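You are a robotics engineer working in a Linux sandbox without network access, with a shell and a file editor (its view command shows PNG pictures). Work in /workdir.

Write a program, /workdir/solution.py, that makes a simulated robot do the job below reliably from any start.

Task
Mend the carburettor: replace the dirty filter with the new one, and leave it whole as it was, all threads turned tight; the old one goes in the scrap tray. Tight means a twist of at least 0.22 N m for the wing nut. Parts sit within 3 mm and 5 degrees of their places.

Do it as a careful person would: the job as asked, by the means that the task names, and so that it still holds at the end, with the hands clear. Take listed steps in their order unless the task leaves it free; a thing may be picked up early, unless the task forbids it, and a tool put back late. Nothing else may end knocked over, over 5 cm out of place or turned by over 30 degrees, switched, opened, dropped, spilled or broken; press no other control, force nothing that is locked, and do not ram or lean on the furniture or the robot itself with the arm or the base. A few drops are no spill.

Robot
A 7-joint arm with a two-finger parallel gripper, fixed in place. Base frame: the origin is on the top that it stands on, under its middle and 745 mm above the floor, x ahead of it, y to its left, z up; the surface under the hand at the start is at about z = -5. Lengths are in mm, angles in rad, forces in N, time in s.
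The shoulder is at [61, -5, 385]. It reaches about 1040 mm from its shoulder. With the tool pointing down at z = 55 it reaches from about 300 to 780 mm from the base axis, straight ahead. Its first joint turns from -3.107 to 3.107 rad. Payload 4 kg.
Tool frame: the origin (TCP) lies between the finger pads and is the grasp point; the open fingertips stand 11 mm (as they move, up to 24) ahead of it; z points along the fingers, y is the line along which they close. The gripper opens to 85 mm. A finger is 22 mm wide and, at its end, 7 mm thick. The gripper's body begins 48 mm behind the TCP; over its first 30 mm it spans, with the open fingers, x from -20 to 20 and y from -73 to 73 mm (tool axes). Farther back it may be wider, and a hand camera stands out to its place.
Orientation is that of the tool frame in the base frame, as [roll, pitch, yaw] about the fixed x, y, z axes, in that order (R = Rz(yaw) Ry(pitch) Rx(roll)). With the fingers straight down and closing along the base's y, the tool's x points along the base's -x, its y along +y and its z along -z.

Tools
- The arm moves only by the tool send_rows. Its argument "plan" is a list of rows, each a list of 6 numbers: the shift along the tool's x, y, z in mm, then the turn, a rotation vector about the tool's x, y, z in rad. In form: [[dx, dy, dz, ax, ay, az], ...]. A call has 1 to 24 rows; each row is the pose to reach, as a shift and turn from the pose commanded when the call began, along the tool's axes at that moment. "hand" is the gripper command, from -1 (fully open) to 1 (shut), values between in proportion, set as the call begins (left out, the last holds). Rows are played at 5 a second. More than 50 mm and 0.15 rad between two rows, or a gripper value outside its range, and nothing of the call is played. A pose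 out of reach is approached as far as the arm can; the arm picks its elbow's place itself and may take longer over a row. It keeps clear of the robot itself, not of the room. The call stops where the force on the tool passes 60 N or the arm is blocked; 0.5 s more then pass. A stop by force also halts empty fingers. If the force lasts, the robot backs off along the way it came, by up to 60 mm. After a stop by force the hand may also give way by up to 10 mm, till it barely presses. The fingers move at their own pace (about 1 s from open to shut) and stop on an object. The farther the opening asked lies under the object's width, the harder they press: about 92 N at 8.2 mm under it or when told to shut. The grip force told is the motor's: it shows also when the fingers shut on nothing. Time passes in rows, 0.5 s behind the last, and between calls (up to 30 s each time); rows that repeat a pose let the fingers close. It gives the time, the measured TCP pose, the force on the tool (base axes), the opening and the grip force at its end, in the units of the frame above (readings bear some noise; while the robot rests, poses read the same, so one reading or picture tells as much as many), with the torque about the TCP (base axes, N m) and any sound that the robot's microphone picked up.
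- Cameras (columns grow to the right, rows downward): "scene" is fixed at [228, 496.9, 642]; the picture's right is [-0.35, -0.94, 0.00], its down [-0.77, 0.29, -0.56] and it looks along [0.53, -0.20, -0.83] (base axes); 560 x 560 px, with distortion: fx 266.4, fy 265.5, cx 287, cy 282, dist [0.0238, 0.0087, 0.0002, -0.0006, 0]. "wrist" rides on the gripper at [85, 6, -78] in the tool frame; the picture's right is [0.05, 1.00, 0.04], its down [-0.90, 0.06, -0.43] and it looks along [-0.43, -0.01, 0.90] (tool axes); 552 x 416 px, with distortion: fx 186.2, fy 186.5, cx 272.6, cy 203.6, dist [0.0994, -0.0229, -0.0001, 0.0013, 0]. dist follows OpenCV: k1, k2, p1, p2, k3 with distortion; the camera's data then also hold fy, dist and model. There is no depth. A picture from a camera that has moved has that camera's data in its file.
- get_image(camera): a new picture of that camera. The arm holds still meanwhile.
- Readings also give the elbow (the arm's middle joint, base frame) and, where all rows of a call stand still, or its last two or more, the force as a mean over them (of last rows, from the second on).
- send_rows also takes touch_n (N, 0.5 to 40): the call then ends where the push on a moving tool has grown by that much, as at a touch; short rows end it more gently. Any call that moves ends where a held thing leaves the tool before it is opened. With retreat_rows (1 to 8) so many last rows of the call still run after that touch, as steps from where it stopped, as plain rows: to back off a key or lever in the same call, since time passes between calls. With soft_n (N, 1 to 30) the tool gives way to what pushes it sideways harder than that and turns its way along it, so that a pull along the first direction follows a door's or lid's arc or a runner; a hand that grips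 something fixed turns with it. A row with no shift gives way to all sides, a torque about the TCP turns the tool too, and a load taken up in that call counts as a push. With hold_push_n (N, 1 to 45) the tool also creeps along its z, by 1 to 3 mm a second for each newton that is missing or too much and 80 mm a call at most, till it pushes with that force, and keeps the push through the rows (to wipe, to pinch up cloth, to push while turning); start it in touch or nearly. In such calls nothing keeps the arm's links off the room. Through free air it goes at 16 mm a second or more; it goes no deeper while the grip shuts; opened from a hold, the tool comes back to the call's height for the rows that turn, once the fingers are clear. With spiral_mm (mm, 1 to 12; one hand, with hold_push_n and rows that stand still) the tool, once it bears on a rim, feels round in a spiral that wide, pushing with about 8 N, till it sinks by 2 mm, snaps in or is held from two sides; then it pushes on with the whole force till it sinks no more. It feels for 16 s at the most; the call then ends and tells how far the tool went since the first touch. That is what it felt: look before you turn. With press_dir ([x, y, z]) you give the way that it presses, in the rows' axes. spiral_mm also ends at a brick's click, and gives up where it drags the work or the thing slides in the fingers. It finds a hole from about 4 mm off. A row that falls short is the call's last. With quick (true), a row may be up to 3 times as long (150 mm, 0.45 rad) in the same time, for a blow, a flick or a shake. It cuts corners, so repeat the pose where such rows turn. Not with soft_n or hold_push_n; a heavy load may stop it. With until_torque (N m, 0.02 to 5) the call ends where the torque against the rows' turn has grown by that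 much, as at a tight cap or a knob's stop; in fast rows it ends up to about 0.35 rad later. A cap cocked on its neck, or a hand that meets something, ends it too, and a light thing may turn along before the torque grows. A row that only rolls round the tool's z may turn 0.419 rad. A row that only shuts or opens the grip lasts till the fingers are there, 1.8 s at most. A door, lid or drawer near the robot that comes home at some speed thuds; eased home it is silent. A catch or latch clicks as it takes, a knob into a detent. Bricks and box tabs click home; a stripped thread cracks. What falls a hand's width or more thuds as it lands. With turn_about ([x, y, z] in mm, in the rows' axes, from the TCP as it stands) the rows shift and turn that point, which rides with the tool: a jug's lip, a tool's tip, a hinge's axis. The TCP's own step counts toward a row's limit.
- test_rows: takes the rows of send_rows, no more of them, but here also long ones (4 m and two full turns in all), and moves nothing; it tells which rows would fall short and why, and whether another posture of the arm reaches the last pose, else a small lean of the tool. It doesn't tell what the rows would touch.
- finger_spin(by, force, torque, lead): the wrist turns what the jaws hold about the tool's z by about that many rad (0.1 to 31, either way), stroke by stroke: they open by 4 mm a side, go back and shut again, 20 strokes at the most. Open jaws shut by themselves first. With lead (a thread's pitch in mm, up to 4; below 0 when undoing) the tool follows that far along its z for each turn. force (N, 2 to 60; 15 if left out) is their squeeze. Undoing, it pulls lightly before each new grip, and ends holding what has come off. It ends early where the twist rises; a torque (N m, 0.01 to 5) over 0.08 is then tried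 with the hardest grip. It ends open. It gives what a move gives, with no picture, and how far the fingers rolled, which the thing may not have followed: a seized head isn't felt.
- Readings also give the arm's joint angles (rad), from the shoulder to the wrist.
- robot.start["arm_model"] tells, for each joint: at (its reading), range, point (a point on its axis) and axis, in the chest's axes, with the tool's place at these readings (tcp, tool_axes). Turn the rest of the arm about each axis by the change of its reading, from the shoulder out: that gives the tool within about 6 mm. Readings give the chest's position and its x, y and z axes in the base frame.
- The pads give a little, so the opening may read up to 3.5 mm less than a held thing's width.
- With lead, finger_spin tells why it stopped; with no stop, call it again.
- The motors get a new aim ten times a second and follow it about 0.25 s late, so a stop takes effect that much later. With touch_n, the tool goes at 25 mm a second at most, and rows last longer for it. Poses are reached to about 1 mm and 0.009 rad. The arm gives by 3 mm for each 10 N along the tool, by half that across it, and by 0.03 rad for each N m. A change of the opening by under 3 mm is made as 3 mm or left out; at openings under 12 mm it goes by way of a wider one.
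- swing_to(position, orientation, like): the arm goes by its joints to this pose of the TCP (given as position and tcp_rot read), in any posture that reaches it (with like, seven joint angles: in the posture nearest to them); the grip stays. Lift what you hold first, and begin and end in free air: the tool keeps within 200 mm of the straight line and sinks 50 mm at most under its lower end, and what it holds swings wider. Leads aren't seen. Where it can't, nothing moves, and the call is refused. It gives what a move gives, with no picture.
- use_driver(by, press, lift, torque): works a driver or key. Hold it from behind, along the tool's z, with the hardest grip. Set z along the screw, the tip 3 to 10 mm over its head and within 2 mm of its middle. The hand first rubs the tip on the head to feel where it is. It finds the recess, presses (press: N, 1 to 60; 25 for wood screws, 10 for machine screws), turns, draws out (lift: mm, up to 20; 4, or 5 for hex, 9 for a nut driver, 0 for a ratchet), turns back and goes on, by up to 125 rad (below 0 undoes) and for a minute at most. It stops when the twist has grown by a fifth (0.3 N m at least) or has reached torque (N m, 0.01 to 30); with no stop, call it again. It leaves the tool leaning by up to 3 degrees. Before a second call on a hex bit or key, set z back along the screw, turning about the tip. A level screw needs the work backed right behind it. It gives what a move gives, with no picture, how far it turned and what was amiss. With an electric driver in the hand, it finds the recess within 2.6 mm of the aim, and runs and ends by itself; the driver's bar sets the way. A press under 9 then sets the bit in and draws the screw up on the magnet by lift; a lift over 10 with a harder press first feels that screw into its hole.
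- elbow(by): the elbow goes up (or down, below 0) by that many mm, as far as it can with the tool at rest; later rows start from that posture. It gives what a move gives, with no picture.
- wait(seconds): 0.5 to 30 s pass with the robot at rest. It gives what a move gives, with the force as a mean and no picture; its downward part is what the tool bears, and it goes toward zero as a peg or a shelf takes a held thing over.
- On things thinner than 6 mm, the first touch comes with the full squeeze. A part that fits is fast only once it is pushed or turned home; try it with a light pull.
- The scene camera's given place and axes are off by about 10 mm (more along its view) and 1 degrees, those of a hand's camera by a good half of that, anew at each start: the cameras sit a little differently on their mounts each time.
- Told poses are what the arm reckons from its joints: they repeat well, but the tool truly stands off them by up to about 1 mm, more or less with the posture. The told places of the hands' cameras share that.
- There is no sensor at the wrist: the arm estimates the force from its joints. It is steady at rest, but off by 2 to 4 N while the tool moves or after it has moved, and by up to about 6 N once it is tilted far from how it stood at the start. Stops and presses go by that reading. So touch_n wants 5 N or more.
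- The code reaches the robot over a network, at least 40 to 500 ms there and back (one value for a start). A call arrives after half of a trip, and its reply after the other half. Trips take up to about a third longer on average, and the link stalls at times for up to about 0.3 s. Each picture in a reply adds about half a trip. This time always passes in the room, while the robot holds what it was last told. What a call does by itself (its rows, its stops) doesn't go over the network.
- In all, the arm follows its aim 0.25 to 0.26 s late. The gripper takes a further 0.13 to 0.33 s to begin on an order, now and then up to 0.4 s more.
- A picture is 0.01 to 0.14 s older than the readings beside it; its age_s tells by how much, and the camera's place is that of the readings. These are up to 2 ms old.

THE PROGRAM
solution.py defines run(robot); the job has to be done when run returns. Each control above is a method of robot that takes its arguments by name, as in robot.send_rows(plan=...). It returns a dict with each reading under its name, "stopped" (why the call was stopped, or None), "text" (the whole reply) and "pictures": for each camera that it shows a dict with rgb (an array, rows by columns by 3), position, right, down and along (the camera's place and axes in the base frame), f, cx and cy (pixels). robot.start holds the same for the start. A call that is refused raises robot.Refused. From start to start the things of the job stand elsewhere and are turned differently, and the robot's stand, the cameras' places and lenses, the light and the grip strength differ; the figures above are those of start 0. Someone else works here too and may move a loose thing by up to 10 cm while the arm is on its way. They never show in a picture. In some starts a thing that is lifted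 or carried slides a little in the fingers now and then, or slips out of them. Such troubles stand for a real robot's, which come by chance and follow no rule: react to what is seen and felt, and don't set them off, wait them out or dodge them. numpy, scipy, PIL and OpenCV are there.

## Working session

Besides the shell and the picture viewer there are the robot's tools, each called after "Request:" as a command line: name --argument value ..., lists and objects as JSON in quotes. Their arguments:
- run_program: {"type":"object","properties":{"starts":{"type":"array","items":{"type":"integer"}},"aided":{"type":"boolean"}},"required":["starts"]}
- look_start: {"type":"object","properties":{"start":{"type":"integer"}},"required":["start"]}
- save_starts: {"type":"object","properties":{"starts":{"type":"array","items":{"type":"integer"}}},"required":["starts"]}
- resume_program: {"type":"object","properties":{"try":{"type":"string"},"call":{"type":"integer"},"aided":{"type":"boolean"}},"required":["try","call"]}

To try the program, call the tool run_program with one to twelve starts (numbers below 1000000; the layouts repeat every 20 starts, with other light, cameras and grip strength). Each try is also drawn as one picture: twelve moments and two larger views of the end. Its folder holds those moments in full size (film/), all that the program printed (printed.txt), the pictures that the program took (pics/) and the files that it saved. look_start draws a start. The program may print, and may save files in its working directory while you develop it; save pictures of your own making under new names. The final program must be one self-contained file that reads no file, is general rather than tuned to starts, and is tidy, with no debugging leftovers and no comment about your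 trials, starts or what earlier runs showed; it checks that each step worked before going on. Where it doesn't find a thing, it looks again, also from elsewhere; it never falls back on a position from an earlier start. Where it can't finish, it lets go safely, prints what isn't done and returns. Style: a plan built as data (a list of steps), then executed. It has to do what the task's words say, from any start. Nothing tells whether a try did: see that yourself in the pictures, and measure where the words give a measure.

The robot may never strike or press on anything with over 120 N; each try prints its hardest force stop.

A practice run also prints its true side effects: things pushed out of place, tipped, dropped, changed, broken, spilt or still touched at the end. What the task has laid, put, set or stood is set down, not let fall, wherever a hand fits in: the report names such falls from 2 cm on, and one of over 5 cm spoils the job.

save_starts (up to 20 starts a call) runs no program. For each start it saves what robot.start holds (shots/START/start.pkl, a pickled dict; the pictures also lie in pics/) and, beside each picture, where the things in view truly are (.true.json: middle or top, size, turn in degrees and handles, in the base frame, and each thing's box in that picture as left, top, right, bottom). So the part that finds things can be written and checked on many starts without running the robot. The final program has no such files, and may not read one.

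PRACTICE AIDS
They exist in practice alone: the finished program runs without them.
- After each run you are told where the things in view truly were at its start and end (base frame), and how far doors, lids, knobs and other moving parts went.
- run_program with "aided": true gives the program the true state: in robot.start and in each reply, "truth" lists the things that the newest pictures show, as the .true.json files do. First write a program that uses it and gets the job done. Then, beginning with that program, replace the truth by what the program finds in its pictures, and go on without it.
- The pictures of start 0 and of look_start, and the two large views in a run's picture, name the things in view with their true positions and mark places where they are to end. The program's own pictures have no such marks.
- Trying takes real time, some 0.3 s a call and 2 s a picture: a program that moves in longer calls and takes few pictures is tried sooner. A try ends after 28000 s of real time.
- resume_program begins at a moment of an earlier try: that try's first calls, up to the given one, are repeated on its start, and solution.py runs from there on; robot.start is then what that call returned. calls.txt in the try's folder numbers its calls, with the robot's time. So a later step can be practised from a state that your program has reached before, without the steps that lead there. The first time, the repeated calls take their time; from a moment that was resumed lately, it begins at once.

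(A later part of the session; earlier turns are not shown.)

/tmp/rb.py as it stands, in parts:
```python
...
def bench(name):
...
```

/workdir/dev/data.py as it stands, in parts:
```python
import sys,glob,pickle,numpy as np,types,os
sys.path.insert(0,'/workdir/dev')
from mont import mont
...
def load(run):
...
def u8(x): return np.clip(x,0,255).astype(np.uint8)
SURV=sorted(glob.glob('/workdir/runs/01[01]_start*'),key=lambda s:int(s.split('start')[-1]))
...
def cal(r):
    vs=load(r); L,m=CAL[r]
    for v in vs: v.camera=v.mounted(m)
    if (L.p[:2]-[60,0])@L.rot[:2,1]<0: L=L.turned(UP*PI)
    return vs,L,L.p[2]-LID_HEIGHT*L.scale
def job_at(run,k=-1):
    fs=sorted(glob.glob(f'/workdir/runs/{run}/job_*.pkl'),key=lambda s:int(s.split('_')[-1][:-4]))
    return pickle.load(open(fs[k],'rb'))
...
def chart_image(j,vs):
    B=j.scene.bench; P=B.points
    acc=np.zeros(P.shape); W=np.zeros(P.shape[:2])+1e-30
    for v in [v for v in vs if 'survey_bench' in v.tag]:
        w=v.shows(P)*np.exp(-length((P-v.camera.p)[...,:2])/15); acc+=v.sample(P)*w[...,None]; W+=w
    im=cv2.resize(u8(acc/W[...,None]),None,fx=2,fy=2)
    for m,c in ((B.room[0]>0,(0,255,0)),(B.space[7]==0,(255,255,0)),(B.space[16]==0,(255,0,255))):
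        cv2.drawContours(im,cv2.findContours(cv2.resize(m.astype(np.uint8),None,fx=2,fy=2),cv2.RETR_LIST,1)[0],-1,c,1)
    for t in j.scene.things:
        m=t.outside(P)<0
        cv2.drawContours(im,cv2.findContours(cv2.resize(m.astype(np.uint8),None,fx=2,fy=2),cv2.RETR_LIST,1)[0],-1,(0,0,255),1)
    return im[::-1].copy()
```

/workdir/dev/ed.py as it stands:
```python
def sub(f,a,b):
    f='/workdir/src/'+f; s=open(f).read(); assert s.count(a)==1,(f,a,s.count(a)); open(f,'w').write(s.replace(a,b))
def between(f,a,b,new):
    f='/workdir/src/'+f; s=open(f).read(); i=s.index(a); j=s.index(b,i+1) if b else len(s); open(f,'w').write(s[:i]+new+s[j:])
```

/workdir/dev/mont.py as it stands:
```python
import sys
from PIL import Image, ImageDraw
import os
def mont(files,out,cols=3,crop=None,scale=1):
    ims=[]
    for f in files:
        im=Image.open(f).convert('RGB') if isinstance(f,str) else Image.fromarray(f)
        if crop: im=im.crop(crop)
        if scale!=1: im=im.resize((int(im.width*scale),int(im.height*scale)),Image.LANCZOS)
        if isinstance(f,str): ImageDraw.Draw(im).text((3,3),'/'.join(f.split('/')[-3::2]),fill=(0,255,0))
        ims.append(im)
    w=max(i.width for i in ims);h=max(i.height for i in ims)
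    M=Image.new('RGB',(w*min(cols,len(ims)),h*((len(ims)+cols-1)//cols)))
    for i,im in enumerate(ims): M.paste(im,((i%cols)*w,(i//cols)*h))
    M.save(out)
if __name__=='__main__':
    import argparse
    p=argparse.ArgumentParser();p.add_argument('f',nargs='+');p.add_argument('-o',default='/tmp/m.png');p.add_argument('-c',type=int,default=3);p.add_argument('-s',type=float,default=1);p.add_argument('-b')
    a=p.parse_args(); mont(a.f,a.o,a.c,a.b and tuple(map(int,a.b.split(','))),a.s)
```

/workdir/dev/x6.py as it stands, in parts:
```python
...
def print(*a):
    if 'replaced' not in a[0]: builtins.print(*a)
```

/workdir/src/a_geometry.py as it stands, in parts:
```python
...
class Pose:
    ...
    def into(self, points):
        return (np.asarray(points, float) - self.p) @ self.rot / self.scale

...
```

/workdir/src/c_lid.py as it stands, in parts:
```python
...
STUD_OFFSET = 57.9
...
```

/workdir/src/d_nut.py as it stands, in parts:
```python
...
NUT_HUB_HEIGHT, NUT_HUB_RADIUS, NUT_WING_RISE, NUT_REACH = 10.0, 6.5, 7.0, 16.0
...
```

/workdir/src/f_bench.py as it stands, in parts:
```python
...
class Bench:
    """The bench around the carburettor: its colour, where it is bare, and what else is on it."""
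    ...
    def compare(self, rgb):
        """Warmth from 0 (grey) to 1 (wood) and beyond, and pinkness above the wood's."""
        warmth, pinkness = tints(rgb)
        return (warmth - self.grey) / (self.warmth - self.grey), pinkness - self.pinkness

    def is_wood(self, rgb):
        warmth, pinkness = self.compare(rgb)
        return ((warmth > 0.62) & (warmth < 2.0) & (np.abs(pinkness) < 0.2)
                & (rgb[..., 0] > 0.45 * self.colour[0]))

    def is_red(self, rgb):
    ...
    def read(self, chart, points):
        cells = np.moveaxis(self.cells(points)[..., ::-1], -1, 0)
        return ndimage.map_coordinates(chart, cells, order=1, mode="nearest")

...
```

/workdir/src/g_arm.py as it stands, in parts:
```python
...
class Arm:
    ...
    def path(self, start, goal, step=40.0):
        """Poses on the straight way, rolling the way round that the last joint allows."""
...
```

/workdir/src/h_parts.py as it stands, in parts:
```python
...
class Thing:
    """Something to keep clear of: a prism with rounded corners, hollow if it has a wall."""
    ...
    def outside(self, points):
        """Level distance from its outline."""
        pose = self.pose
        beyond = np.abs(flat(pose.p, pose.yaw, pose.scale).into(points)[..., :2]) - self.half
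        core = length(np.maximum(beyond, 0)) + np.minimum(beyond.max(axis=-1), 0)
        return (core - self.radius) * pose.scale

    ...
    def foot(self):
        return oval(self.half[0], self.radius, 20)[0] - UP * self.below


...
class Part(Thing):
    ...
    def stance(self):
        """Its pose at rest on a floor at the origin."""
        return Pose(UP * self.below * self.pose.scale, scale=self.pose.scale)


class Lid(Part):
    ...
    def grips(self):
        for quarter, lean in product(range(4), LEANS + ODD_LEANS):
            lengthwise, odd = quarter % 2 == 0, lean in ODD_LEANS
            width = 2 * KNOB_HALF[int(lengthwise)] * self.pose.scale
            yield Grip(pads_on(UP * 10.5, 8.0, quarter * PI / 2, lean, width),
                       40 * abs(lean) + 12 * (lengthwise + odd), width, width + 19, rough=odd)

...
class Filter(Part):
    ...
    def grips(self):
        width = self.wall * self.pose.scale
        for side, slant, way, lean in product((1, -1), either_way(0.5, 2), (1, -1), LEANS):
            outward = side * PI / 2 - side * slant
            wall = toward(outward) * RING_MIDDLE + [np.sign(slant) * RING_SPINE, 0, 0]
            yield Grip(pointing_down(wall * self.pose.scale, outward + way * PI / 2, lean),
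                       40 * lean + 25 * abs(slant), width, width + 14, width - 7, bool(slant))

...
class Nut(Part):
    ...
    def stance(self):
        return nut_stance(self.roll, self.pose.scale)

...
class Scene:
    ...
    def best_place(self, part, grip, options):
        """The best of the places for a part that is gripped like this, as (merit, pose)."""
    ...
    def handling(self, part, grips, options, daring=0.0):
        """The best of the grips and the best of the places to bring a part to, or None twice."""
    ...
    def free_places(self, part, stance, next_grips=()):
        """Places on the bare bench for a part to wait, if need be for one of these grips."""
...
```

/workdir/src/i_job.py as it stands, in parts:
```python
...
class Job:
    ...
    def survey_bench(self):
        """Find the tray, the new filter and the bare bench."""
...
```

Request:
run_program --starts '[200,201,202,203,204,205,206,207,208,209,210,211]' --aided true

```text
start 200: the program ran to its end; ended at 81 s after 45 calls; force stops 0; side effects: none; picture: runs/044_start200/film.png
truly, at the start (base frame, mm): new filter middle [766.0, 82.0, 16.0], turned -100.0 degrees; air cleaner lid middle [580.0, 251.0, 116.0], turned 130.0 degrees; wing nut middle [617.0, 207.0, 122.0], turned 25.0 degrees; wing nut middle [542.0, 295.0, 122.0], turned 130.0 degrees; dirty filter middle [580.0, 251.0, 88.0], turned 130.0 degrees; scrap tray top [431.0, 445.0, -1.0], turned 113.0 degrees; carburettor leaflet middle [285.0, 111.0, 127.0], turned 128.0 degrees
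truly, at the end (base frame, mm): new filter middle [766.0, 82.0, 16.0], turned -100.0 degrees; air cleaner lid middle [581.0, 251.0, 116.0], turned 130.0 degrees; wing nut middle [617.0, 207.0, 122.0], turned 25.0 degrees; wing nut middle [542.0, 295.0, 122.0], turned 130.0 degrees; dirty filter middle [580.0, 251.0, 88.0], turned 130.0 degrees; scrap tray top [431.0, 445.0, -1.0], turned 113.0 degrees; carburettor leaflet middle [285.0, 111.0, 127.0], turned 128.0 degrees; scrap tray middle [431.0, 445.0, 10.0], turned 113.0 degrees; white lens middle [851.0, -51.0, 18.0], turned 118.0 degrees; kit box leaflet middle [624.0, -208.0, 127.0], turned -50.0 degrees
truly, parts that move: blue kit box inner wall turns from 90 (shut) to 0 (open) degrees: -0 at the start, -0 to -0 on the way, -0 at the end; blue kit box left front ear turns from 90 (shut) to 0 (open) degrees: -0 at the start, -0 to -0 on the way, -0 at the end; blue kit box wall top turns from 90 (shut) to 0 (open) degrees: -0 at the start, -0 to -0 on the way, -0 at the end; blue kit box front wall turns from 90 (shut) to 0 (open) degrees: -0 at the start, -0 to -0 on the way, -0 at the end

start 201: the program ran to its end; ended at 100 s after 47 calls; force stops 0; side effects: none; picture: runs/044_start201/film.png
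truly, at the start (base frame, mm): new filter middle [526.0, -394.0, 15.0], turned -121.0 degrees; air cleaner lid middle [585.0, -231.0, 114.0], turned 92.0 degrees; wing nut middle [587.0, -288.0, 120.0], turned 92.0 degrees; wing nut middle [582.0, -174.0, 121.0], turned -126.0 degrees; dirty filter middle [585.0, -231.0, 86.0], turned 92.0 degrees; scrap tray top [576.0, 35.0, -2.0], turned 96.0 degrees; scrap tray middle [576.0, 35.0, 10.0], turned 96.0 degrees; carburettor leaflet middle [273.0, -138.0, 127.0], turned 90.0 degrees
truly, at the end (base frame, mm): new filter middle [526.0, -394.0, 15.0], turned -121.0 degrees; air cleaner lid middle [585.0, -231.0, 114.0], turned 92.0 degrees; wing nut middle [587.0, -288.0, 120.0], turned 92.0 degrees; wing nut middle [582.0, -174.0, 121.0], turned -126.0 degrees; dirty filter middle [585.0, -231.0, 86.0], turned 92.0 degrees; scrap tray top [576.0, 35.0, -2.0], turned 96.0 degrees; carburettor leaflet middle [273.0, -138.0, 127.0], turned 90.0 degrees; scrap tray middle [576.0, 35.0, 10.0], turned 96.0 degrees; white lens middle [589.0, -610.0, 17.0], turned 137.0 degrees; kit box leaflet middle [339.0, -621.0, 127.0], turned -88.0 degrees
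truly, parts that move: blue kit box left side turns from 90 (shut) to 0 (open) degrees: 0 at the start, 0 to 0 on the way, 0 at the end; blue kit box left front ear turns from 90 (shut) to 0 (open) degrees: -0 at the start, -0 to -0 on the way, -0 at the end; blue kit box left back ear turns from 90 (shut) to 0 (open) degrees: 0 at the start, 0 to 0 on the way, 0 at the end

start 202: the program ran to its end; ended at 101 s after 45 calls; force stops 0; side effects: none; picture: runs/044_start202/film.png
truly, at the start (base frame, mm): new filter middle [767.0, 74.0, 13.0], turned 18.0 degrees; air cleaner lid middle [616.0, 224.0, 114.0], turned 132.0 degrees; wing nut middle [655.0, 180.0, 119.0], turned 132.0 degrees; wing nut middle [577.0, 267.0, 121.0], turned -129.0 degrees; dirty filter middle [616.0, 224.0, 85.0], turned 132.0 degrees; scrap tray top [469.0, 438.0, -5.0], turned 141.0 degrees; kit box leaflet middle [673.0, -234.0, 124.0], turned -48.0 degrees; hub bearing middle [333.0, -107.0, 2.0], turned -18.0 degrees; blue kit box left front ear middle [431.0, -310.0, -7.0], turned to -0.0 degrees (shut 90.0, open 0.0)
truly, at the end (base frame, mm): new filter middle [767.0, 74.0, 13.0], turned 18.0 degrees; air cleaner lid middle [617.0, 224.0, 114.0], turned 132.0 degrees; wing nut middle [655.0, 180.0, 119.0], turned 132.0 degrees; wing nut middle [577.0, 267.0, 121.0], turned -129.0 degrees; dirty filter middle [616.0, 224.0, 85.0], turned 132.0 degrees; scrap tray top [469.0, 438.0, -5.0], turned 141.0 degrees; carburettor leaflet middle [298.0, 178.0, 124.0], turned 133.0 degrees; scrap tray middle [469.0, 438.0, 7.0], turned 141.0 degrees; hub bearing middle [333.0, -107.0, 2.0], turned -18.0 degrees; kit box leaflet middle [673.0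, -234.0, 124.0], turned -48.0 degrees
truly, parts that move: blue kit box left front ear turns from 90 (shut) to 0 (open) degrees: -0 at the start, -0 to -0 on the way, -0 at the end; blue kit box left side turns from 90 (shut) to 0 (open) degrees: 0 at the start, 0 to 0 on the way, 0 at the end

start 203: the program ran to its end; ended at 95 s after 46 calls; force stops 0; side effects: none; picture: runs/044_start203/film.png
truly, at the start (base frame, mm): new filter middle [585.0, -377.0, 13.0], turned -68.0 degrees; air cleaner lid middle [590.0, -204.0, 110.0], turned 96.0 degrees; wing nut middle [595.0, -260.0, 116.0], turned -111.0 degrees; wing nut middle [584.0, -148.0, 116.0], turned 96.0 degrees; dirty filter middle [590.0, -204.0, 82.0], turned 96.0 degrees; scrap tray top [560.0, 54.0, -4.0], turned 105.0 degrees; kit box leaflet middle [369.0, -609.0, 125.0], turned -84.0 degrees; carburettor leaflet middle [264.0, -92.0, 125.0], turned 92.0 degrees; blue kit box left front ear middle [153.0, -525.0, -6.0], turned to -0.0 degrees (shut 90.0, open 0.0); hub bearing middle [58.0, -350.0, 4.0], turned -90.0 degrees
truly, at the end (base frame, mm): new filter middle [585.0, -377.0, 13.0], turned -68.0 degrees; air cleaner lid middle [590.0, -204.0, 110.0], turned 96.0 degrees; wing nut middle [595.0, -260.0, 116.0], turned -111.0 degrees; wing nut middle [584.0, -148.0, 116.0], turned 96.0 degrees; dirty filter middle [590.0, -204.0, 82.0], turned 96.0 degrees; scrap tray top [560.0, 54.0, -4.0], turned 105.0 degrees; carburettor leaflet middle [264.0, -92.0, 125.0], turned 92.0 degrees; scrap tray middle [560.0, 54.0, 6.0], turned 105.0 degrees; kit box leaflet middle [369.0, -609.0, 125.0], turned -84.0 degrees
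truly, parts that move: blue kit box left front ear turns from 90 (shut) to 0 (open) degrees: -0 at the start, -0 to -0 on the way, -0 at the end; blue kit box left side turns from 90 (shut) to 0 (open) degrees: 0 at the start, 0 to 0 on the way, 0 at the end

start 204: the program ran to its end; ended at 97 s after 46 calls; force stops 0; side effects: none; picture: runs/044_start204/film.png
truly, at the start (base frame, mm): new filter middle [663.0, -485.0, 12.0], turned 125.0 degrees; air cleaner lid middle [627.0, -281.0, 111.0], turned 86.0 degrees; wing nut middle [623.0, -339.0, 117.0], turned -171.0 degrees; wing nut middle [632.0, -224.0, 118.0], turned 52.0 degrees; dirty filter middle [627.0, -281.0, 83.0], turned 86.0 degrees; scrap tray top [642.0, -17.0, -6.0], turned 87.0 degrees; carburettor leaflet middle [375.0, -142.0, 123.0], turned 97.0 degrees
truly, at the end (base frame, mm): new filter middle [663.0, -485.0, 12.0], turned 125.0 degrees; air cleaner lid middle [629.0, -281.0, 111.0], turned 86.0 degrees; wing nut middle [623.0, -339.0, 117.0], turned -171.0 degrees; wing nut middle [632.0, -224.0, 118.0], turned 52.0 degrees; dirty filter middle [628.0, -281.0, 83.0], turned 86.0 degrees; scrap tray top [642.0, -17.0, -6.0], turned 87.0 degrees; carburettor leaflet middle [375.0, -142.0, 123.0], turned 97.0 degrees; scrap tray middle [642.0, -17.0, 6.0], turned 87.0 degrees; kit box leaflet middle [338.0, -641.0, 123.0], turned -94.0 degrees
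truly, parts that move: blue kit box left front ear turns from 90 (shut) to 0 (open) degrees: -0 at the start, -0 to -0 on the way, -0 at the end; blue kit box inner wall turns from 90 (shut) to 0 (open) degrees: -0 at the start, -0 to -0 on the way, -0 at the end; blue kit box wall top turns from 90 (shut) to 0 (open) degrees: -0 at the start, -0 to -0 on the way, -0 at the end; blue kit box front wall turns from 90 (shut) to 0 (open) degrees: -0 at the start, -0 to -0 on the way, -0 at the end; blue kit box left side turns from 90 (shut) to 0 (open) degrees: 0 at the start, 0 to 0 on the way, 0 at the end

start 205: the program ran to its end; ended at 93 s after 48 calls; force stops 0; side effects: none; picture: runs/044_start205/film.png
truly, at the start (base frame, mm): 
truly, at the end (base frame, mm): new filter middle [616.0, -438.0, 17.0], turned -16.0 degrees; air cleaner lid middle [570.0, -283.0, 120.0], turned 89.0 degrees; wing nut middle [568.0, -342.0, 127.0], turned 179.0 degrees; wing nut middle [571.0, -223.0, 126.0], turned 89.0 degrees; dirty filter middle [570.0, -283.0, 90.0], turned 89.0 degrees; scrap tray top [583.0, -17.0, -2.0], turned 80.0 degrees; carburettor leaflet middle [347.0, -190.0, 127.0], turned 80.0 degrees; scrap tray middle [583.0, -17.0, 10.0], turned 80.0 degrees; kit box leaflet middle [299.0, -656.0, 127.0], turned -91.0 degrees; white lens middle [497.0, -705.0, 19.0], turned 34.0 degrees; dust cap middle [100.0, -295.0, 5.0], turned -116.0 degrees

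start 206: the program ran to its end; ended at 86 s after 47 calls; force stops 0; side effects: none; picture: runs/044_start206/film.png
truly, at the start (base frame, mm): new filter middle [159.0, -776.0, 20.0], turned -53.0 degrees; air cleaner lid middle [271.0, -634.0, 124.0], turned 44.0 degrees; wing nut middle [228.0, -676.0, 130.0], turned 44.0 degrees; wing nut middle [315.0, -593.0, 131.0], turned 79.0 degrees; dirty filter middle [271.0, -634.0, 94.0], turned 44.0 degrees; scrap tray top [464.0, -497.0, 2.0], turned 56.0 degrees; carburettor leaflet middle [210.0, -395.0, 131.0], turned 35.0 degrees
truly, at the end (base frame, mm): new filter middle [159.0, -776.0, 20.0], turned -53.0 degrees; air cleaner lid middle [272.0, -635.0, 124.0], turned 44.0 degrees; wing nut middle [228.0, -676.0, 130.0], turned 44.0 degrees; wing nut middle [315.0, -593.0, 131.0], turned 79.0 degrees; dirty filter middle [272.0, -635.0, 94.0], turned 44.0 degrees; scrap tray top [464.0, -497.0, 2.0], turned 56.0 degrees; carburettor leaflet middle [210.0, -395.0, 131.0], turned 35.0 degrees; scrap tray middle [464.0, -497.0, 13.0], turned 56.0 degrees; hub bearing middle [-81.0, -381.0, 10.0], turned -80.0 degrees; kit box leaflet middle [-184.0, -707.0, 131.0], turned -136.0 degrees; white lens middle [-62.0, -890.0, 21.0], turned 52.0 degrees
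truly, parts that move: blue kit box inner wall turns from 90 (shut) to 0 (open) degrees: -0 at the start, -0 to -0 on the way, -0 at the end; blue kit box wall top turns from 90 (shut) to 0 (open) degrees: -0 at the start, -0 to -0 on the way, -0 at the end; blue kit box left front ear turns from 90 (shut) to 0 (open) degrees: -0 at the start, -0 to -0 on the way, -0 at the end; blue kit box front wall turns from 90 (shut) to 0 (open) degrees: -0 at the start, -0 to -0 on the way, -0 at the end

start 207: the program ran to its end; ended at 83 s after 45 calls; force stops 0; side effects: none; picture: runs/044_start207/film.png
truly, at the start (base frame, mm): new filter middle [569.0, -423.0, 13.0], turned -44.0 degrees; air cleaner lid middle [568.0, -175.0, 112.0], turned 95.0 degrees; wing nut middle [573.0, -232.0, 117.0], turned 95.0 degrees; wing nut middle [562.0, -118.0, 117.0], turned 95.0 degrees; dirty filter middle [568.0, -175.0, 83.0], turned 95.0 degrees; scrap tray top [560.0, 59.0, -5.0], turned 91.0 degrees; carburettor leaflet middle [276.0, -73.0, 124.0], turned 108.0 degrees; scrap tray middle [560.0, 59.0, 7.0], turned 91.0 degrees
truly, at the end (base frame, mm): new filter middle [569.0, -423.0, 13.0], turned -44.0 degrees; air cleaner lid middle [568.0, -175.0, 112.0], turned 95.0 degrees; wing nut middle [573.0, -232.0, 117.0], turned 95.0 degrees; wing nut middle [562.0, -118.0, 117.0], turned 95.0 degrees; dirty filter middle [568.0, -175.0, 83.0], turned 95.0 degrees; scrap tray top [560.0, 59.0, -5.0], turned 91.0 degrees; carburettor leaflet middle [276.0, -73.0, 124.0], turned 108.0 degrees; scrap tray middle [560.0, 59.0, 7.0], turned 91.0 degrees; kit box leaflet middle [343.0, -578.0, 124.0], turned -85.0 degrees; white lens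 middle [550.0, -622.0, 15.0], turned 152.0 degrees
truly, parts that move: blue kit box left side turns from 90 (shut) to 0 (open) degrees: 0 at the start, 0 to 0 on the way, 0 at the end; blue kit box left front ear turns from 90 (shut) to 0 (open) degrees: -0 at the start, -0 to -0 on the way, -0 at the end; blue kit box left back ear turns from 90 (shut) to 0 (open) degrees: 0 at the start, 0 to 0 on the way, 0 at the end

start 208: the program ran to its end; ended at 91 s after 47 calls; force stops 0; side effects: none; picture: runs/044_start208/film.png
truly, at the start (base frame, mm): new filter middle [702.0, -229.0, 21.0], turned -155.0 degrees; air cleaner lid middle [621.0, -86.0, 122.0], turned 95.0 degrees; wing nut middle [626.0, -144.0, 129.0], turned 60.0 degrees; wing nut middle [616.0, -27.0, 128.0], turned 6.0 degrees; dirty filter middle [621.0, -86.0, 93.0], turned 95.0 degrees; scrap tray top [611.0, 149.0, 4.0], turned 99.0 degrees; kit box leaflet middle [395.0, -487.0, 132.0], turned -85.0 degrees; blue kit box left front ear middle [247.0, -361.0, 1.0], turned to -0.0 degrees (shut 90.0, open 0.0); blue kit box left side middle [224.0, -466.0, 1.0], turned to 0.0 degrees (shut 90.0, open 0.0); blue kit box left back ear middle [202.0, -569.0, 1.0], turned to 0.0 degrees (shut 90.0, open 0.0); blue kit box front wall middle [138.0, -339.0, 1.0], turned to -0.0 degrees (shut 90.0, open 0.0); blue kit box wall top middle [144.0, -312.0, 1.0], turned to -0.0 degrees (shut 90.0, open 0.0); blue kit box middle [115.0, -443.0, 1.0], turned 168.0 degrees; blue kit box inner wall middle [149.0, -285.0, 1.0], turned to 0.0 degrees (shut 90.0, open 0.0); hub bearing middle [166.0, -204.0, 11.0], turned -116.0 degrees; white lens middle [623.0, -542.0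, 26.0], turned 112.0 degrees
truly, at the end (base frame, mm): new filter middle [702.0, -229.0, 21.0], turned -155.0 degrees; air cleaner lid middle [622.0, -86.0, 122.0], turned 95.0 degrees; wing nut middle [626.0, -144.0, 129.0], turned 60.0 degrees; wing nut middle [616.0, -27.0, 128.0], turned 6.0 degrees; dirty filter middle [621.0, -86.0, 93.0], turned 95.0 degrees; scrap tray top [611.0, 149.0, 4.0], turned 99.0 degrees; carburettor leaflet middle [310.0, -43.0, 132.0], turned 97.0 degrees; scrap tray middle [611.0, 149.0, 15.0], turned 99.0 degrees; kit box leaflet middle [395.0, -487.0, 132.0], turned -85.0 degrees; blue kit box left front ear middle [247.0, -361.0, 1.0], turned to -0.0 degrees (shut 90.0, open 0.0); hub bearing middle [166.0, -204.0, 11.0], turned -116.0 degrees; dust cap middle [145.0, -123.0, 10.0], turned -47.0 degrees
truly, parts that move: blue kit box left front ear turns from 90 (shut) to 0 (open) degrees: -0 at the start, -0 to -0 on the way, -0 at the end; blue kit box left side turns from 90 (shut) to 0 (open) degrees: 0 at the start, 0 to 0 on the way, 0 at the end; blue kit box left back ear turns from 90 (shut) to 0 (open) degrees: 0 at the start, 0 to 0 on the way, 0 at the end; blue kit box front wall turns from 90 (shut) to 0 (open) degrees: -0 at the start, -0 to -0 on the way, -0 at the end; blue kit box wall top turns from 90 (shut) to 0 (open) degrees: -0 at the start, -0 to -0 on the way, -0 at the end; blue kit box inner wall turns from 90 (shut) to 0 (open) degrees: 0 at the start, 0 to 0 on the way, 0 at the end

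start 209: the program ran to its end; ended at 84 s after 48 calls; force stops 0; side effects: none; picture: runs/044_start209/film.png
truly, at the start (base frame, mm): new filter middle [587.0, -425.0, 15.0], turned 102.0 degrees; air cleaner lid middle [571.0, -178.0, 116.0], turned 93.0 degrees; wing nut middle [573.0, -236.0, 123.0], turned 174.0 degrees; wing nut middle [568.0, -120.0, 121.0], turned -148.0 degrees; dirty filter middle [571.0, -178.0, 87.0], turned 92.0 degrees; scrap tray top [559.0, 60.0, -3.0], turned 101.0 degrees; kit box leaflet middle [326.0, -569.0, 125.0], turned -88.0 degrees; carburettor leaflet middle [290.0, -108.0, 125.0], turned 95.0 degrees; hub bearing middle [122.0, -330.0, 4.0], turned -44.0 degrees; white lens middle [621.0, -594.0, 17.0], turned 76.0 degrees
truly, at the end (base frame, mm): new filter middle [587.0, -425.0, 15.0], turned 102.0 degrees; air cleaner lid middle [571.0, -178.0, 116.0], turned 93.0 degrees; wing nut middle [573.0, -236.0, 123.0], turned 174.0 degrees; wing nut middle [568.0, -120.0, 121.0], turned -148.0 degrees; dirty filter middle [571.0, -178.0, 87.0], turned 92.0 degrees; scrap tray top [559.0, 60.0, -3.0], turned 101.0 degrees; carburettor leaflet middle [290.0, -108.0, 125.0], turned 95.0 degrees; scrap tray middle [559.0, 60.0, 9.0], turned 101.0 degrees; kit box leaflet middle [326.0, -569.0, 125.0], turned -88.0 degrees; hub bearing middle [122.0, -330.0, 4.0], turned -44.0 degrees; white lens middle [621.0, -594.0, 17.0], turned 76.0 degrees
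truly, parts that move: blue kit box left front ear turns from 90 (shut) to 0 (open) degrees: -0 at the start, -0 to -0 on the way, -0 at the end; blue kit box left side turns from 90 (shut) to 0 (open) degrees: 0 at the start, 0 to 0 on the way, 0 at the end

start 210: the program ran to its end; ended at 85 s after 45 calls; force stops 0; side effects: none; picture: runs/044_start210/film.png
truly, at the start (base frame, mm): new filter middle [671.0, -323.0, 19.0], turned -76.0 degrees; air cleaner lid middle [646.0, -132.0, 121.0], turned 92.0 degrees; wing nut middle [648.0, -192.0, 127.0], turned -83.0 degrees; wing nut middle [644.0, -73.0, 126.0], turned 92.0 degrees; dirty filter middle [646.0, -132.0, 91.0], turned 92.0 degrees; scrap tray top [656.0, 137.0, 0.0], turned 91.0 degrees; carburettor leaflet middle [337.0, -70.0, 129.0], turned 88.0 degrees; scrap tray middle [656.0, 137.0, 11.0], turned 91.0 degrees
truly, at the end (base frame, mm): new filter middle [671.0, -323.0, 19.0], turned -76.0 degrees; air cleaner lid middle [647.0, -133.0, 121.0], turned 92.0 degrees; wing nut middle [648.0, -192.0, 127.0], turned -83.0 degrees; wing nut middle [644.0, -73.0, 126.0], turned 92.0 degrees; dirty filter middle [647.0, -132.0, 91.0], turned 92.0 degrees; scrap tray top [656.0, 137.0, 0.0], turned 91.0 degrees; carburettor leaflet middle [337.0, -70.0, 129.0], turned 88.0 degrees; scrap tray middle [656.0, 137.0, 11.0], turned 91.0 degrees; white lens middle [634.0, -530.0, 23.0], turned 128.0 degrees; kit box leaflet middle [397.0, -521.0, 129.0], turned -88.0 degrees
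truly, parts that move: blue kit box left front ear turns from 90 (shut) to 0 (open) degrees: -0 at the start, -0 to -0 on the way, -0 at the end; blue kit box inner wall turns from 90 (shut) to 0 (open) degrees: 0 at the start, 0 to 0 on the way, 0 at the end; blue kit box wall top turns from 90 (shut) to 0 (open) degrees: -0 at the start, -0 to -0 on the way, -0 at the end; blue kit box front wall turns from 90 (shut) to 0 (open) degrees: -0 at the start, -0 to -0 on the way, -0 at the end; blue kit box left side turns from 90 (shut) to 0 (open) degrees: 0 at the start, 0 to 0 on the way, 0 at the end

start 211: the program ran to its end; ended at 82 s after 45 calls; force stops 0; side effects: none; picture: runs/044_start211/film.png
truly, at the start (base frame, mm): new filter middle [534.0, -343.0, 19.0], turned 90.0 degrees; air cleaner lid middle [516.0, -155.0, 122.0], turned 96.0 degrees; wing nut middle [522.0, -215.0, 129.0], turned -126.0 degrees; wing nut middle [509.0, -96.0, 128.0], turned 96.0 degrees; dirty filter middle [516.0, -155.0, 93.0], turned 96.0 degrees; scrap tray top [519.0, 76.0, 0.0], turned 99.0 degrees; carburettor leaflet middle [259.0, -74.0, 129.0], turned 90.0 degrees
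truly, at the end (base frame, mm): new filter middle [534.0, -343.0, 19.0], turned 90.0 degrees; air cleaner lid middle [516.0, -155.0, 122.0], turned 96.0 degrees; wing nut middle [522.0, -215.0, 129.0], turned -126.0 degrees; wing nut middle [509.0, -96.0, 128.0], turned 96.0 degrees; dirty filter middle [516.0, -155.0, 93.0], turned 96.0 degrees; scrap tray top [519.0, 76.0, 0.0], turned 99.0 degrees; carburettor leaflet middle [259.0, -74.0, 129.0], turned 90.0 degrees; scrap tray middle [519.0, 76.0, 10.0], turned 99.0 degrees; kit box leaflet middle [297.0, -561.0, 129.0], turned -84.0 degrees; hub bearing middle [71.0, -327.0, 7.0], turned -79.0 degrees; white lens middle [526.0, -589.0, 21.0], turned 86.0 degrees; dust cap middle [37.0, -240.0, 7.0], turned -39.0 degrees
truly, parts that move: blue kit box left front ear turns from 90 (shut) to 0 (open) degrees: -0 at the start, -0 to -0 on the way, -0 at the end; blue kit box left side turns from 90 (shut) to 0 (open) degrees: 0 at the start, 0 to 0 on the way, 0 at the end; blue kit box inner wall turns from 90 (shut) to 0 (open) degrees: 0 at the start, 0 to 0 on the way, 0 at the end; blue kit box wall top turns from 90 (shut) to 0 (open) degrees: -0 at the start, -0 to -0 on the way, -0 at the end
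```

```bash
cd /workdir; cat > dev/surveys.py <<'E'
import sys; sys.path.insert(0,'/workdir/dev')
from data import *
def collect():
    out={}
    for r in SURV:
        try:
            vs,L,z=cal(r)
        except Exception as e: print(r,'x',repr(e)[:40]); continue
        sv=[v for v in vs if v.camera.p[2]>380][-6:]
        out[r.split('/')[-1]]=(L,sv,[v.tag for v in vs])
    for r in sorted(glob.glob('/workdir/runs/04[3-9]*')+glob.glob('/workdir/runs/028_start56')):
        n=r.split('/')[-1]
        try: vs=load(r); j=job_at(n)
        except Exception as e: continue
        sv=[v for v in vs if 'survey_bench' in v.tag]
        if len(sv)>=6: out[n]=(j.seat,sv[-6:],None)
    return out
def job_from(seat,views):
    j=Job.__new__(Job); j.seat=seat; j.troubles=0; j.load=None; it=iter(views); j.look_at=lambda *a:next(it)
    j.survey_bench(); del j.look_at
    j.nuts=[Nut('nut',replace(seat,p=seat.out([x,0,NUT_HUB_HEIGHT])),j.lid,j.scene.bench) for x in (-STUD_OFFSET,STUD_OFFSET)]
    j.scene.things+=j.nuts
    return j
if __name__=='__main__':
    o=collect(); print(len(o)); k=list(o)[0]; print(k,o[k][2],[v.camera.p for v in o[k][1]]); print([len(v[1]) for v in o.values()])
    for L,sv,_ in o.values():
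        for v in sv: v.rgb=u8(v.rgb); v.tag='survey_bench'
    pickle.dump(o,open('/tmp/surveys.pkl','wb'))
else:
    SV=pickle.load(open('/tmp/surveys.pkl','rb'))
    for L,sv,_ in SV.values():
        for v in sv: v.rgb=v.rgb.astype(np.float32)
E
python3 dev/surveys.py
```

```text
31
010_start1 ['survey', 'survey', 'survey', 'survey', 'cal', 'cal', 'cal', 'cal', 'cal', 'cal', 'cal', 'touch'] [array([ 637.05, -181.29,  433.4 ]), array([ 475.73, -438.11,  432.81]), array([ 612.72, -241.85,  433.69]), array([664.09,  -6.67, 433.38])]
[4, 4, 4, 4, 5, 4, 4, 4, 4, 4, 4, 4, 4, 4, 4, 4, 4, 4, 6, 6, 6, 6, 6, 6, 6, 6, 6, 6, 6, 6, 6]
```

```bash
cd /workdir; cat > /tmp/p4.py <<'E'
import sys; sys.path.insert(0,'/workdir/dev')
from surveys import *
old=Bench.is_wood
def new(self,rgb):
    warmth,pinkness=self.compare(rgb); bright=rgb[...,0]/self.colour[0]
    glare=np.clip(bright**3,1,1.8)
    return (warmth*glare>0.62)&(warmth<2.0)&(np.abs(pinkness)<0.2)&(bright>0.45)
ims=[]
for n,(L,sv,_) in SV.items():
    Bench.is_wood=old; j0=job_from(L,sv); Bench.is_wood=new; j=job_from(L,sv)
    a,b=j0.scene.bench.room[0]>0,j.scene.bench.room[0]>0
    im=cv2.resize(chart_image(j,sv),None,fx=.5,fy=.5,interpolation=cv2.INTER_AREA); im[(a!=b)[::-1]]=(255,0,0)
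    im=im[25:175,35:265].copy(); cv2.putText(im,n[9:],(3,12),0,0.45,(0,255,255),1); ims.append(im)
    print(n[9:],(b&~a).sum(),(a&~b).sum(),end=' | ')
mont(ims,'/tmp/m.png',6)
E
time python3 /tmp/p4.py
```

```text
Traceback (most recent call last):
  File "/tmp/p4.py", line 10, in <module>
    Bench.is_wood=old; j0=job_from(L,sv); Bench.is_wood=new; j=job_from(L,sv)
                          ~~~~~~~~^^^^^^
  File "/workdir/dev/surveys.py", line 20, in job_from
    j.survey_bench(); del j.look_at
    ~~~~~~~~~~~~~~^^
  File "/workdir/src/i_job.py", line 456, in survey_bench
    views = [self.look_at(point, HIGH_VIEW) for point in self.tour()]
             ~~~~~~~~~~~~^^^^^^^^^^^^^^^^^^
  File "/workdir/dev/surveys.py", line 19, in <lambda>
    j=Job.__new__(Job); j.seat=seat; j.troubles=0; j.load=None; it=iter(views); j.look_at=lambda *a:next(it)
                                                                                                    ~~~~^^^^
StopIteration

real	0m0.654s
user	0m0.668s
sys	0m0.163s
```

View /tmp/m.png

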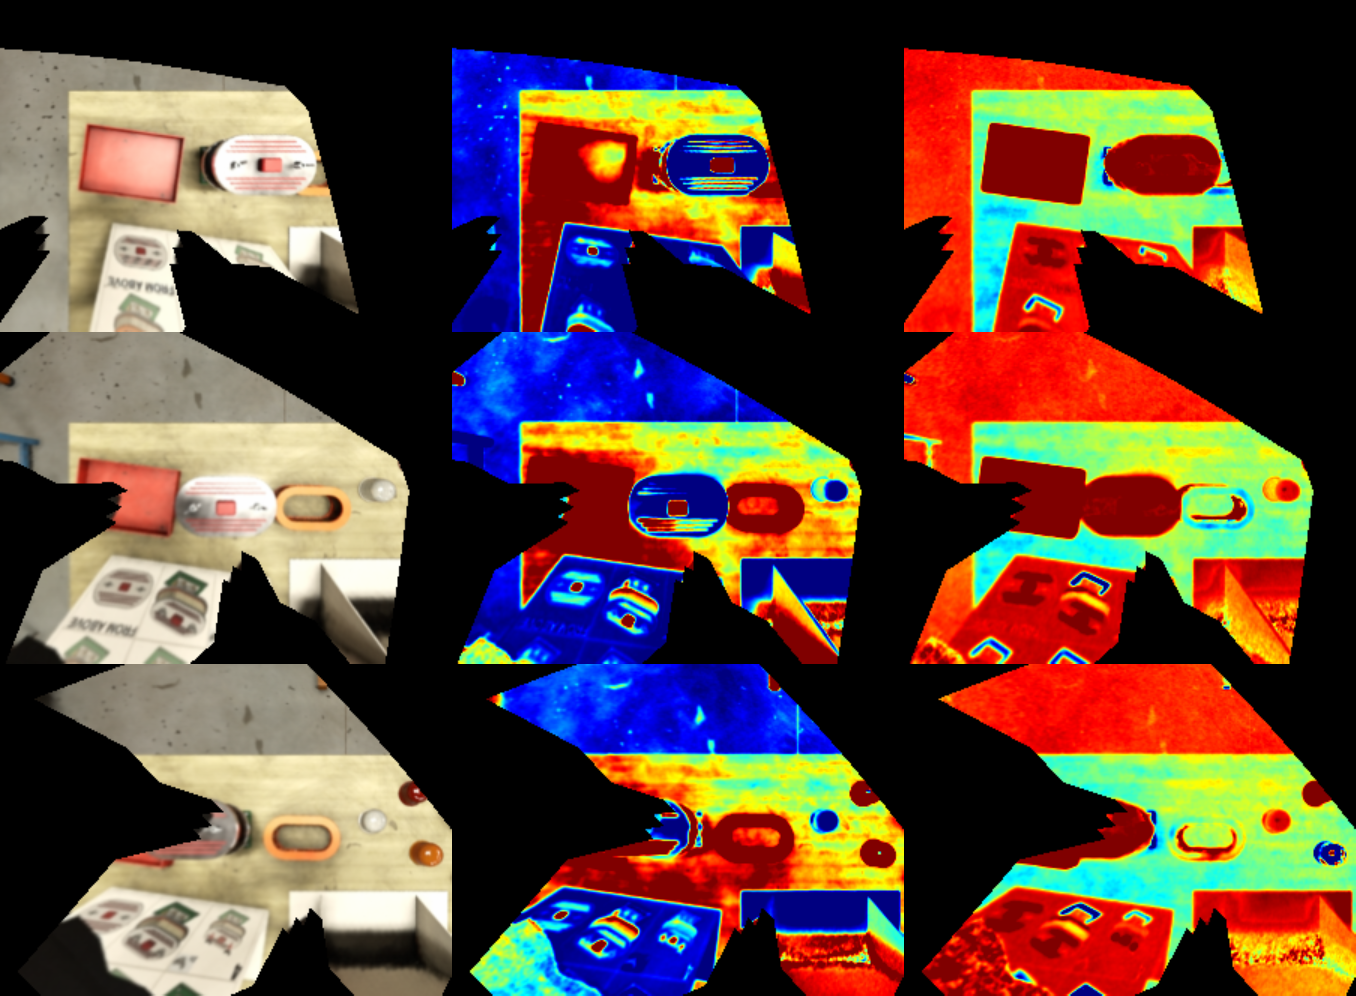

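```bash
cd /workdir; sed -i 's/it=iter(views)/it=iter(views+views)/' dev/surveys.py; time python3 /tmp/p4.py
```

```text
1 248 0 | 2 393 0 | 4 85 0 | 5 49 0 | 6 134 0 | 7 6 0 | 8 0 0 | 9 231 0 | 10 338 0 | 11 44 0 | 12 66 0 | 13 125 0 | 14 10 0 | 15 35 0 | 16 253 0 | 17 41 0 | 18 7 0 | 19 14 0 | 135 1202 0 | 200 34 0 | 201 75 0 | 202 92 0 | 203 56 0 | 204 130 0 | 205 48 0 | 206 113 0 | 207 66 0 | 208 15 0 | 209 15 0 | 210 153 0 | 211 20 0 | 
real	6m20.041s
user	6m5.332s
sys	0m5.869s
```

View /tmp/m.png

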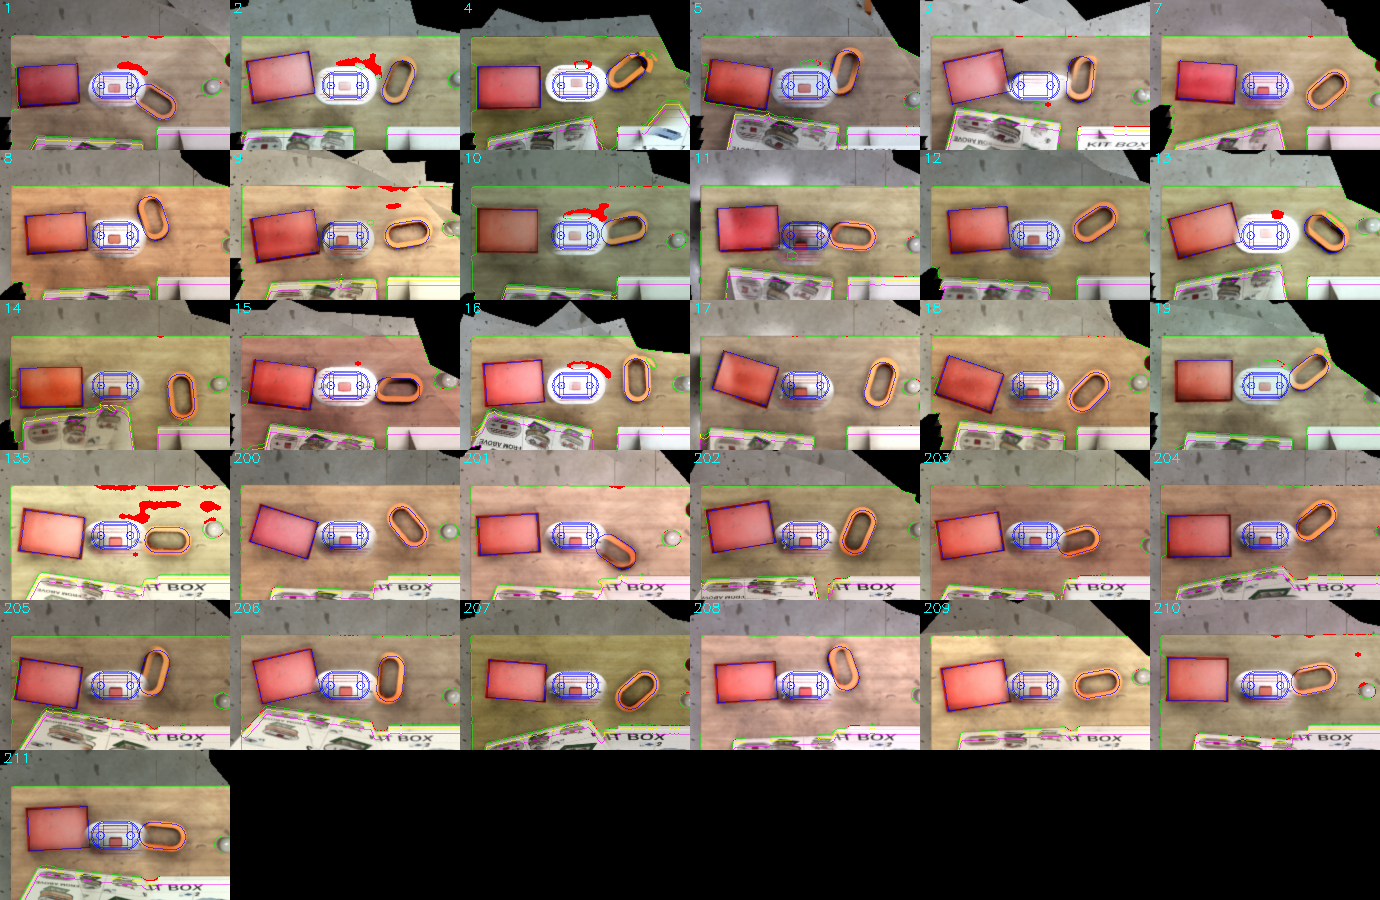

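```bash
cd /workdir; python3 - <<'E'
import sys; sys.path.insert(0,'dev')
from ed import *
sub('f_bench.py','''        warmth, pinkness = self.compare(rgb)
        return ((warmth > 0.62) & (warmth < 2.0) & (np.abs(pinkness) < 0.2)
                & (rgb[..., 0] > 0.45 * self.colour[0]))
''','''        """Where glare makes the wood brighter, it makes it paler too."""
        (warmth, pinkness), brightness = self.compare(rgb), rgb[..., 0] / self.colour[0]
        palest = 0.62 / np.clip(brightness ** 3, 1.0, 1.8)
        return (warmth > palest) & (warmth < 2.0) & (np.abs(pinkness) < 0.2) & (brightness > 0.45)
''')
E
grep -n "is_wood\|hides(" src/*.py
cat > /tmp/p5.py <<'E'
import sys; sys.path.insert(0,'/workdir/dev')
from surveys import *
os.makedirs('/tmp/jobs',exist_ok=True)
for i,(n,(L,sv,_)) in enumerate(SV.items()):
    if i%2==int(sys.argv[1]): pickle.dump(job_from(L,sv),open('/tmp/jobs/%03d.pkl'%int(n[9:]),'wb'))
E
python3 /tmp/p5.py 0 & python3 /tmp/p5.py 1; wait
cat > /tmp/p6.py <<'E'
import sys; sys.path.insert(0,'/workdir/dev')
from data import *
def margin(sc,part,goal):
    f=goal.out(part.foot()); return min([t.outside(f).min() for t in sc.things if t is not part]+[sc.bench.read(sc.bench.room,f).min()])
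def lidplace(j): return j.scene.handling(j.lid,j.lid.grips(),j.scene.free_places(j.lid,j.lid.stance()))
for i,f in enumerate(sorted(glob.glob('/tmp/jobs/*'))):
  if i%2==int(sys.argv[1]):
    s=f[-7:-4]
    for reserve in (0,1):
        j=pickle.load(open(f,'rb')); sc=j.scene; B=sc.bench
        if reserve:
            R=Thing('r',lidplace(j)[1],j.lid.half,j.lid.radius,0,8); sc.things.append(R)
        for n in j.nuts:
            _,n.pose=sc.best_place(n,next(n.grips()),sc.free_places(n,n.stance()))
            s+=' n(%4d %4d m%2d)'%(*B.frame.into(n.pose.p)[:2],margin(sc,n,n.pose))
        if reserve: sc.things.remove(R)
        g,goal=lidplace(j)
        s+=' L(%4d %4d m%2d c%2d) |'%(*B.frame.into(goal.p)[:2],margin(sc,j.lid,goal),g.cost) if g else ' NONE |'
    print(s,flush=True)
E
(python3 /tmp/p6.py 0 & python3 /tmp/p6.py 1; wait) | sort
```

```text
src/f_bench.py:45:    def is_wood(self, rgb):
src/f_bench.py:62:            hidden = np.any([thing.hides(view, self.points) for thing in known], axis=0)
src/f_bench.py:63:            wood = opened(self.is_wood(view.sample(self.points, blur(view.rgb, 1.0))) | hidden, 7)
src/h_parts.py:37:    def hides(self, view, points):
001 n(-108 -131 m56) n(  47 -144 m60) L( 216   83 m45 c 6) | n(-108 -131 m56) n(  47 -144 m60) L( 216   83 m45 c 6) |
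002 n(-167  -95 m40) n(  96 -131 m59) L( 359  -59 m19 c 6) | n(-167  -95 m40) n(  96 -131 m59) L( 359  -59 m19 c 6) |
004 n( 144  -96 m59) n( 228  -83 m53) L( 288  -36 m 3 c18) | n(-168  120 m25) n(-360 -144 m36) L( 168  -95 m11 c 0) |
005 n( 228  -84 m57) n( 156  -95 m38) L( 312   35 m38 c18) | n(-120  132 m46) n(-192  132 m35) L( 276  -36 m29 c 6) |
006 n( 155 -108 m24) n( 216 -107 m26) L( 311  -60 m11 c18) | n( 155 -108 m24) n( 216 -107 m26) L( 311  -60 m11 c18) |
007 n(-288 -132 m60) n( 168   71 m55) L( -24  131 m12 c 0) | n(-288 -132 m60) n( 120 -108 m48) L( 144  108 m22 c 0) |
008 n(-120 -132 m59) n( 228  -84 m64) L( 324  -36 m34 c 0) | n(-120 -132 m59) n( 180  -84 m46) L( 312  -24 m46 c 0) |
009 n( 144 -108 m51) n( 156  108 m54) L( 360  -84 m 7 c 0) | n( 144 -108 m51) n( 360  -84 m52) L( 120  132 m11 c 0) |
010 n(-107 -132 m59) n(  83 -143 m62) L( 276  -84 m 8 c 0) | n(-120 -131 m55) n( 299  -83 m62) L(-252 -131 m 7 c 0) |
011 n( 336  -84 m58) n( 132  119 m50) L( 336   83 m26 c 6) | n( 336  -84 m58) n( 132  119 m50) L( 336   83 m26 c 6) |
012 n( 276  -84 m59) n(  96 -131 m64) L( 360  -60 m 8 c 0) | n(  83 -131 m59) n( 168  -83 m43) L( 324  -83 m22 c 0) |
013 n( 156  -96 m55) n( 215  -96 m23) L( -24  131 m10 c14) | n( 156  -96 m55) n( 215  -96 m23) L( -24  131 m10 c14) |
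014 n( 167   84 m59) n( 144  -95 m57) L( -60  132 m11 c 0) | n( 144  -95 m57) n( -95  132 m51) L( 180   96 m19 c 0) |
015 n(  84 -132 m60) n(-108  131 m45) L( 179  107 m18 c12) | n(  84 -132 m60) n(-108  131 m45) L( 179  107 m18 c12) |
016 n( 144  -95 m61) n( 360  -84 m63) L( 120  132 m 8 c 6) | n( 360  -84 m63) n( 299  -96 m29) L( 119  -96 m 7 c 6) |
017 n( 168  -84 m60) n( 180   59 m60) L(  72 -156 m10 c 0) | n(  72 -144 m59) n( 168  -84 m55) L( 167   84 m19 c 0) |
018 n( 156   95 m60) n( 336  -84 m58) L(-120  132 m11 c 0) | n(-132  120 m51) n( 336  -84 m58) L( 132  120 m19 c 0) |
019 n(  84 -132 m64) n( 204  -84 m61) L(-120 -120 m 6 c 0) | n(  84 -132 m64) n(-120 -120 m47) L( 252  -83 m24 c 0) |
135 n(-108  132 m45) n(  60 -132 m52) L( 168  120 m22 c12) | n(-108  132 m45) n(  60 -132 m52) L( 168  120 m22 c12) |
200 n( 168  -71 m64) n(  47 -143 m60) L(-312 -131 m13 c 0) | n( 168  -71 m64) n(-288 -131 m58) L(   0 -131 m19 c 6) |
201 n(-108 -132 m60) n(  24 -143 m56) L( 216   84 m44 c 6) | n(-108 -132 m60) n(  24 -143 m56) L( 216   84 m44 c 6) |
202 n(-144  -95 m45) n( 312  -84 m61) L( 360  -23 m 4 c12) | n(-144  -95 m45) n( 120 -108 m49) L( 360  -60 m18 c 6) |
203 n(-108 -132 m58) n(  36 -144 m66) L( 144  120 m25 c 6) | n(  47 -144 m65) n( 312  -83 m61) L(-120 -131 m11 c 0) |
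204 n( 228  -84 m59) n( 155  -84 m40) L( 359  -48 m33 c12) | n(-359 -144 m40) n( 132  -95 m22) L( 263  -83 m20 c 0) |
205 n( 240  -71 m58) n( 168  -83 m30) L( 311   24 m23 c12) | n(-108  132 m47) n( 144  -96 m31) L( 276  -36 m28 c 6) |
206 n( 143  -95 m18) n( 203  -95 m17) L( 311  -35 m21 c24) | n( 143  -95 m18) n( 203  -95 m17) L( 311  -35 m21 c24) |
207 n(-288 -132 m61) n( 168   72 m56) L( -24  132 m16 c 0) | n( 168   72 m56) n( 120 -108 m51) L(-300 -132 m20 c 0) |
208 n(-131 -131 m60) n( 239  -71 m60) L( 323   47 m41 c 6) | n(-131 -131 m60) n( 179  -84 m46) L( 311  -23 m46 c 0) |
209 n( 144  107 m58) n( 144  -96 m47) L( 359  -84 m 9 c 0) | n( 144  -96 m47) n( 359  -84 m54) L( 132  120 m18 c 0) |
210 n(-107 -131 m55) n( 287  -83 m59) L(  23 -131 m11 c 6) | n(-107 -131 m55) n(  47 -144 m55) L( 287  -83 m 6 c 0) |
211 n( 335  -84 m58) n( 131  119 m49) L( 335   83 m24 c 6) | n( 335  -84 m58) n( 131  119 m49) L( 335   83 m24 c 6) |
```

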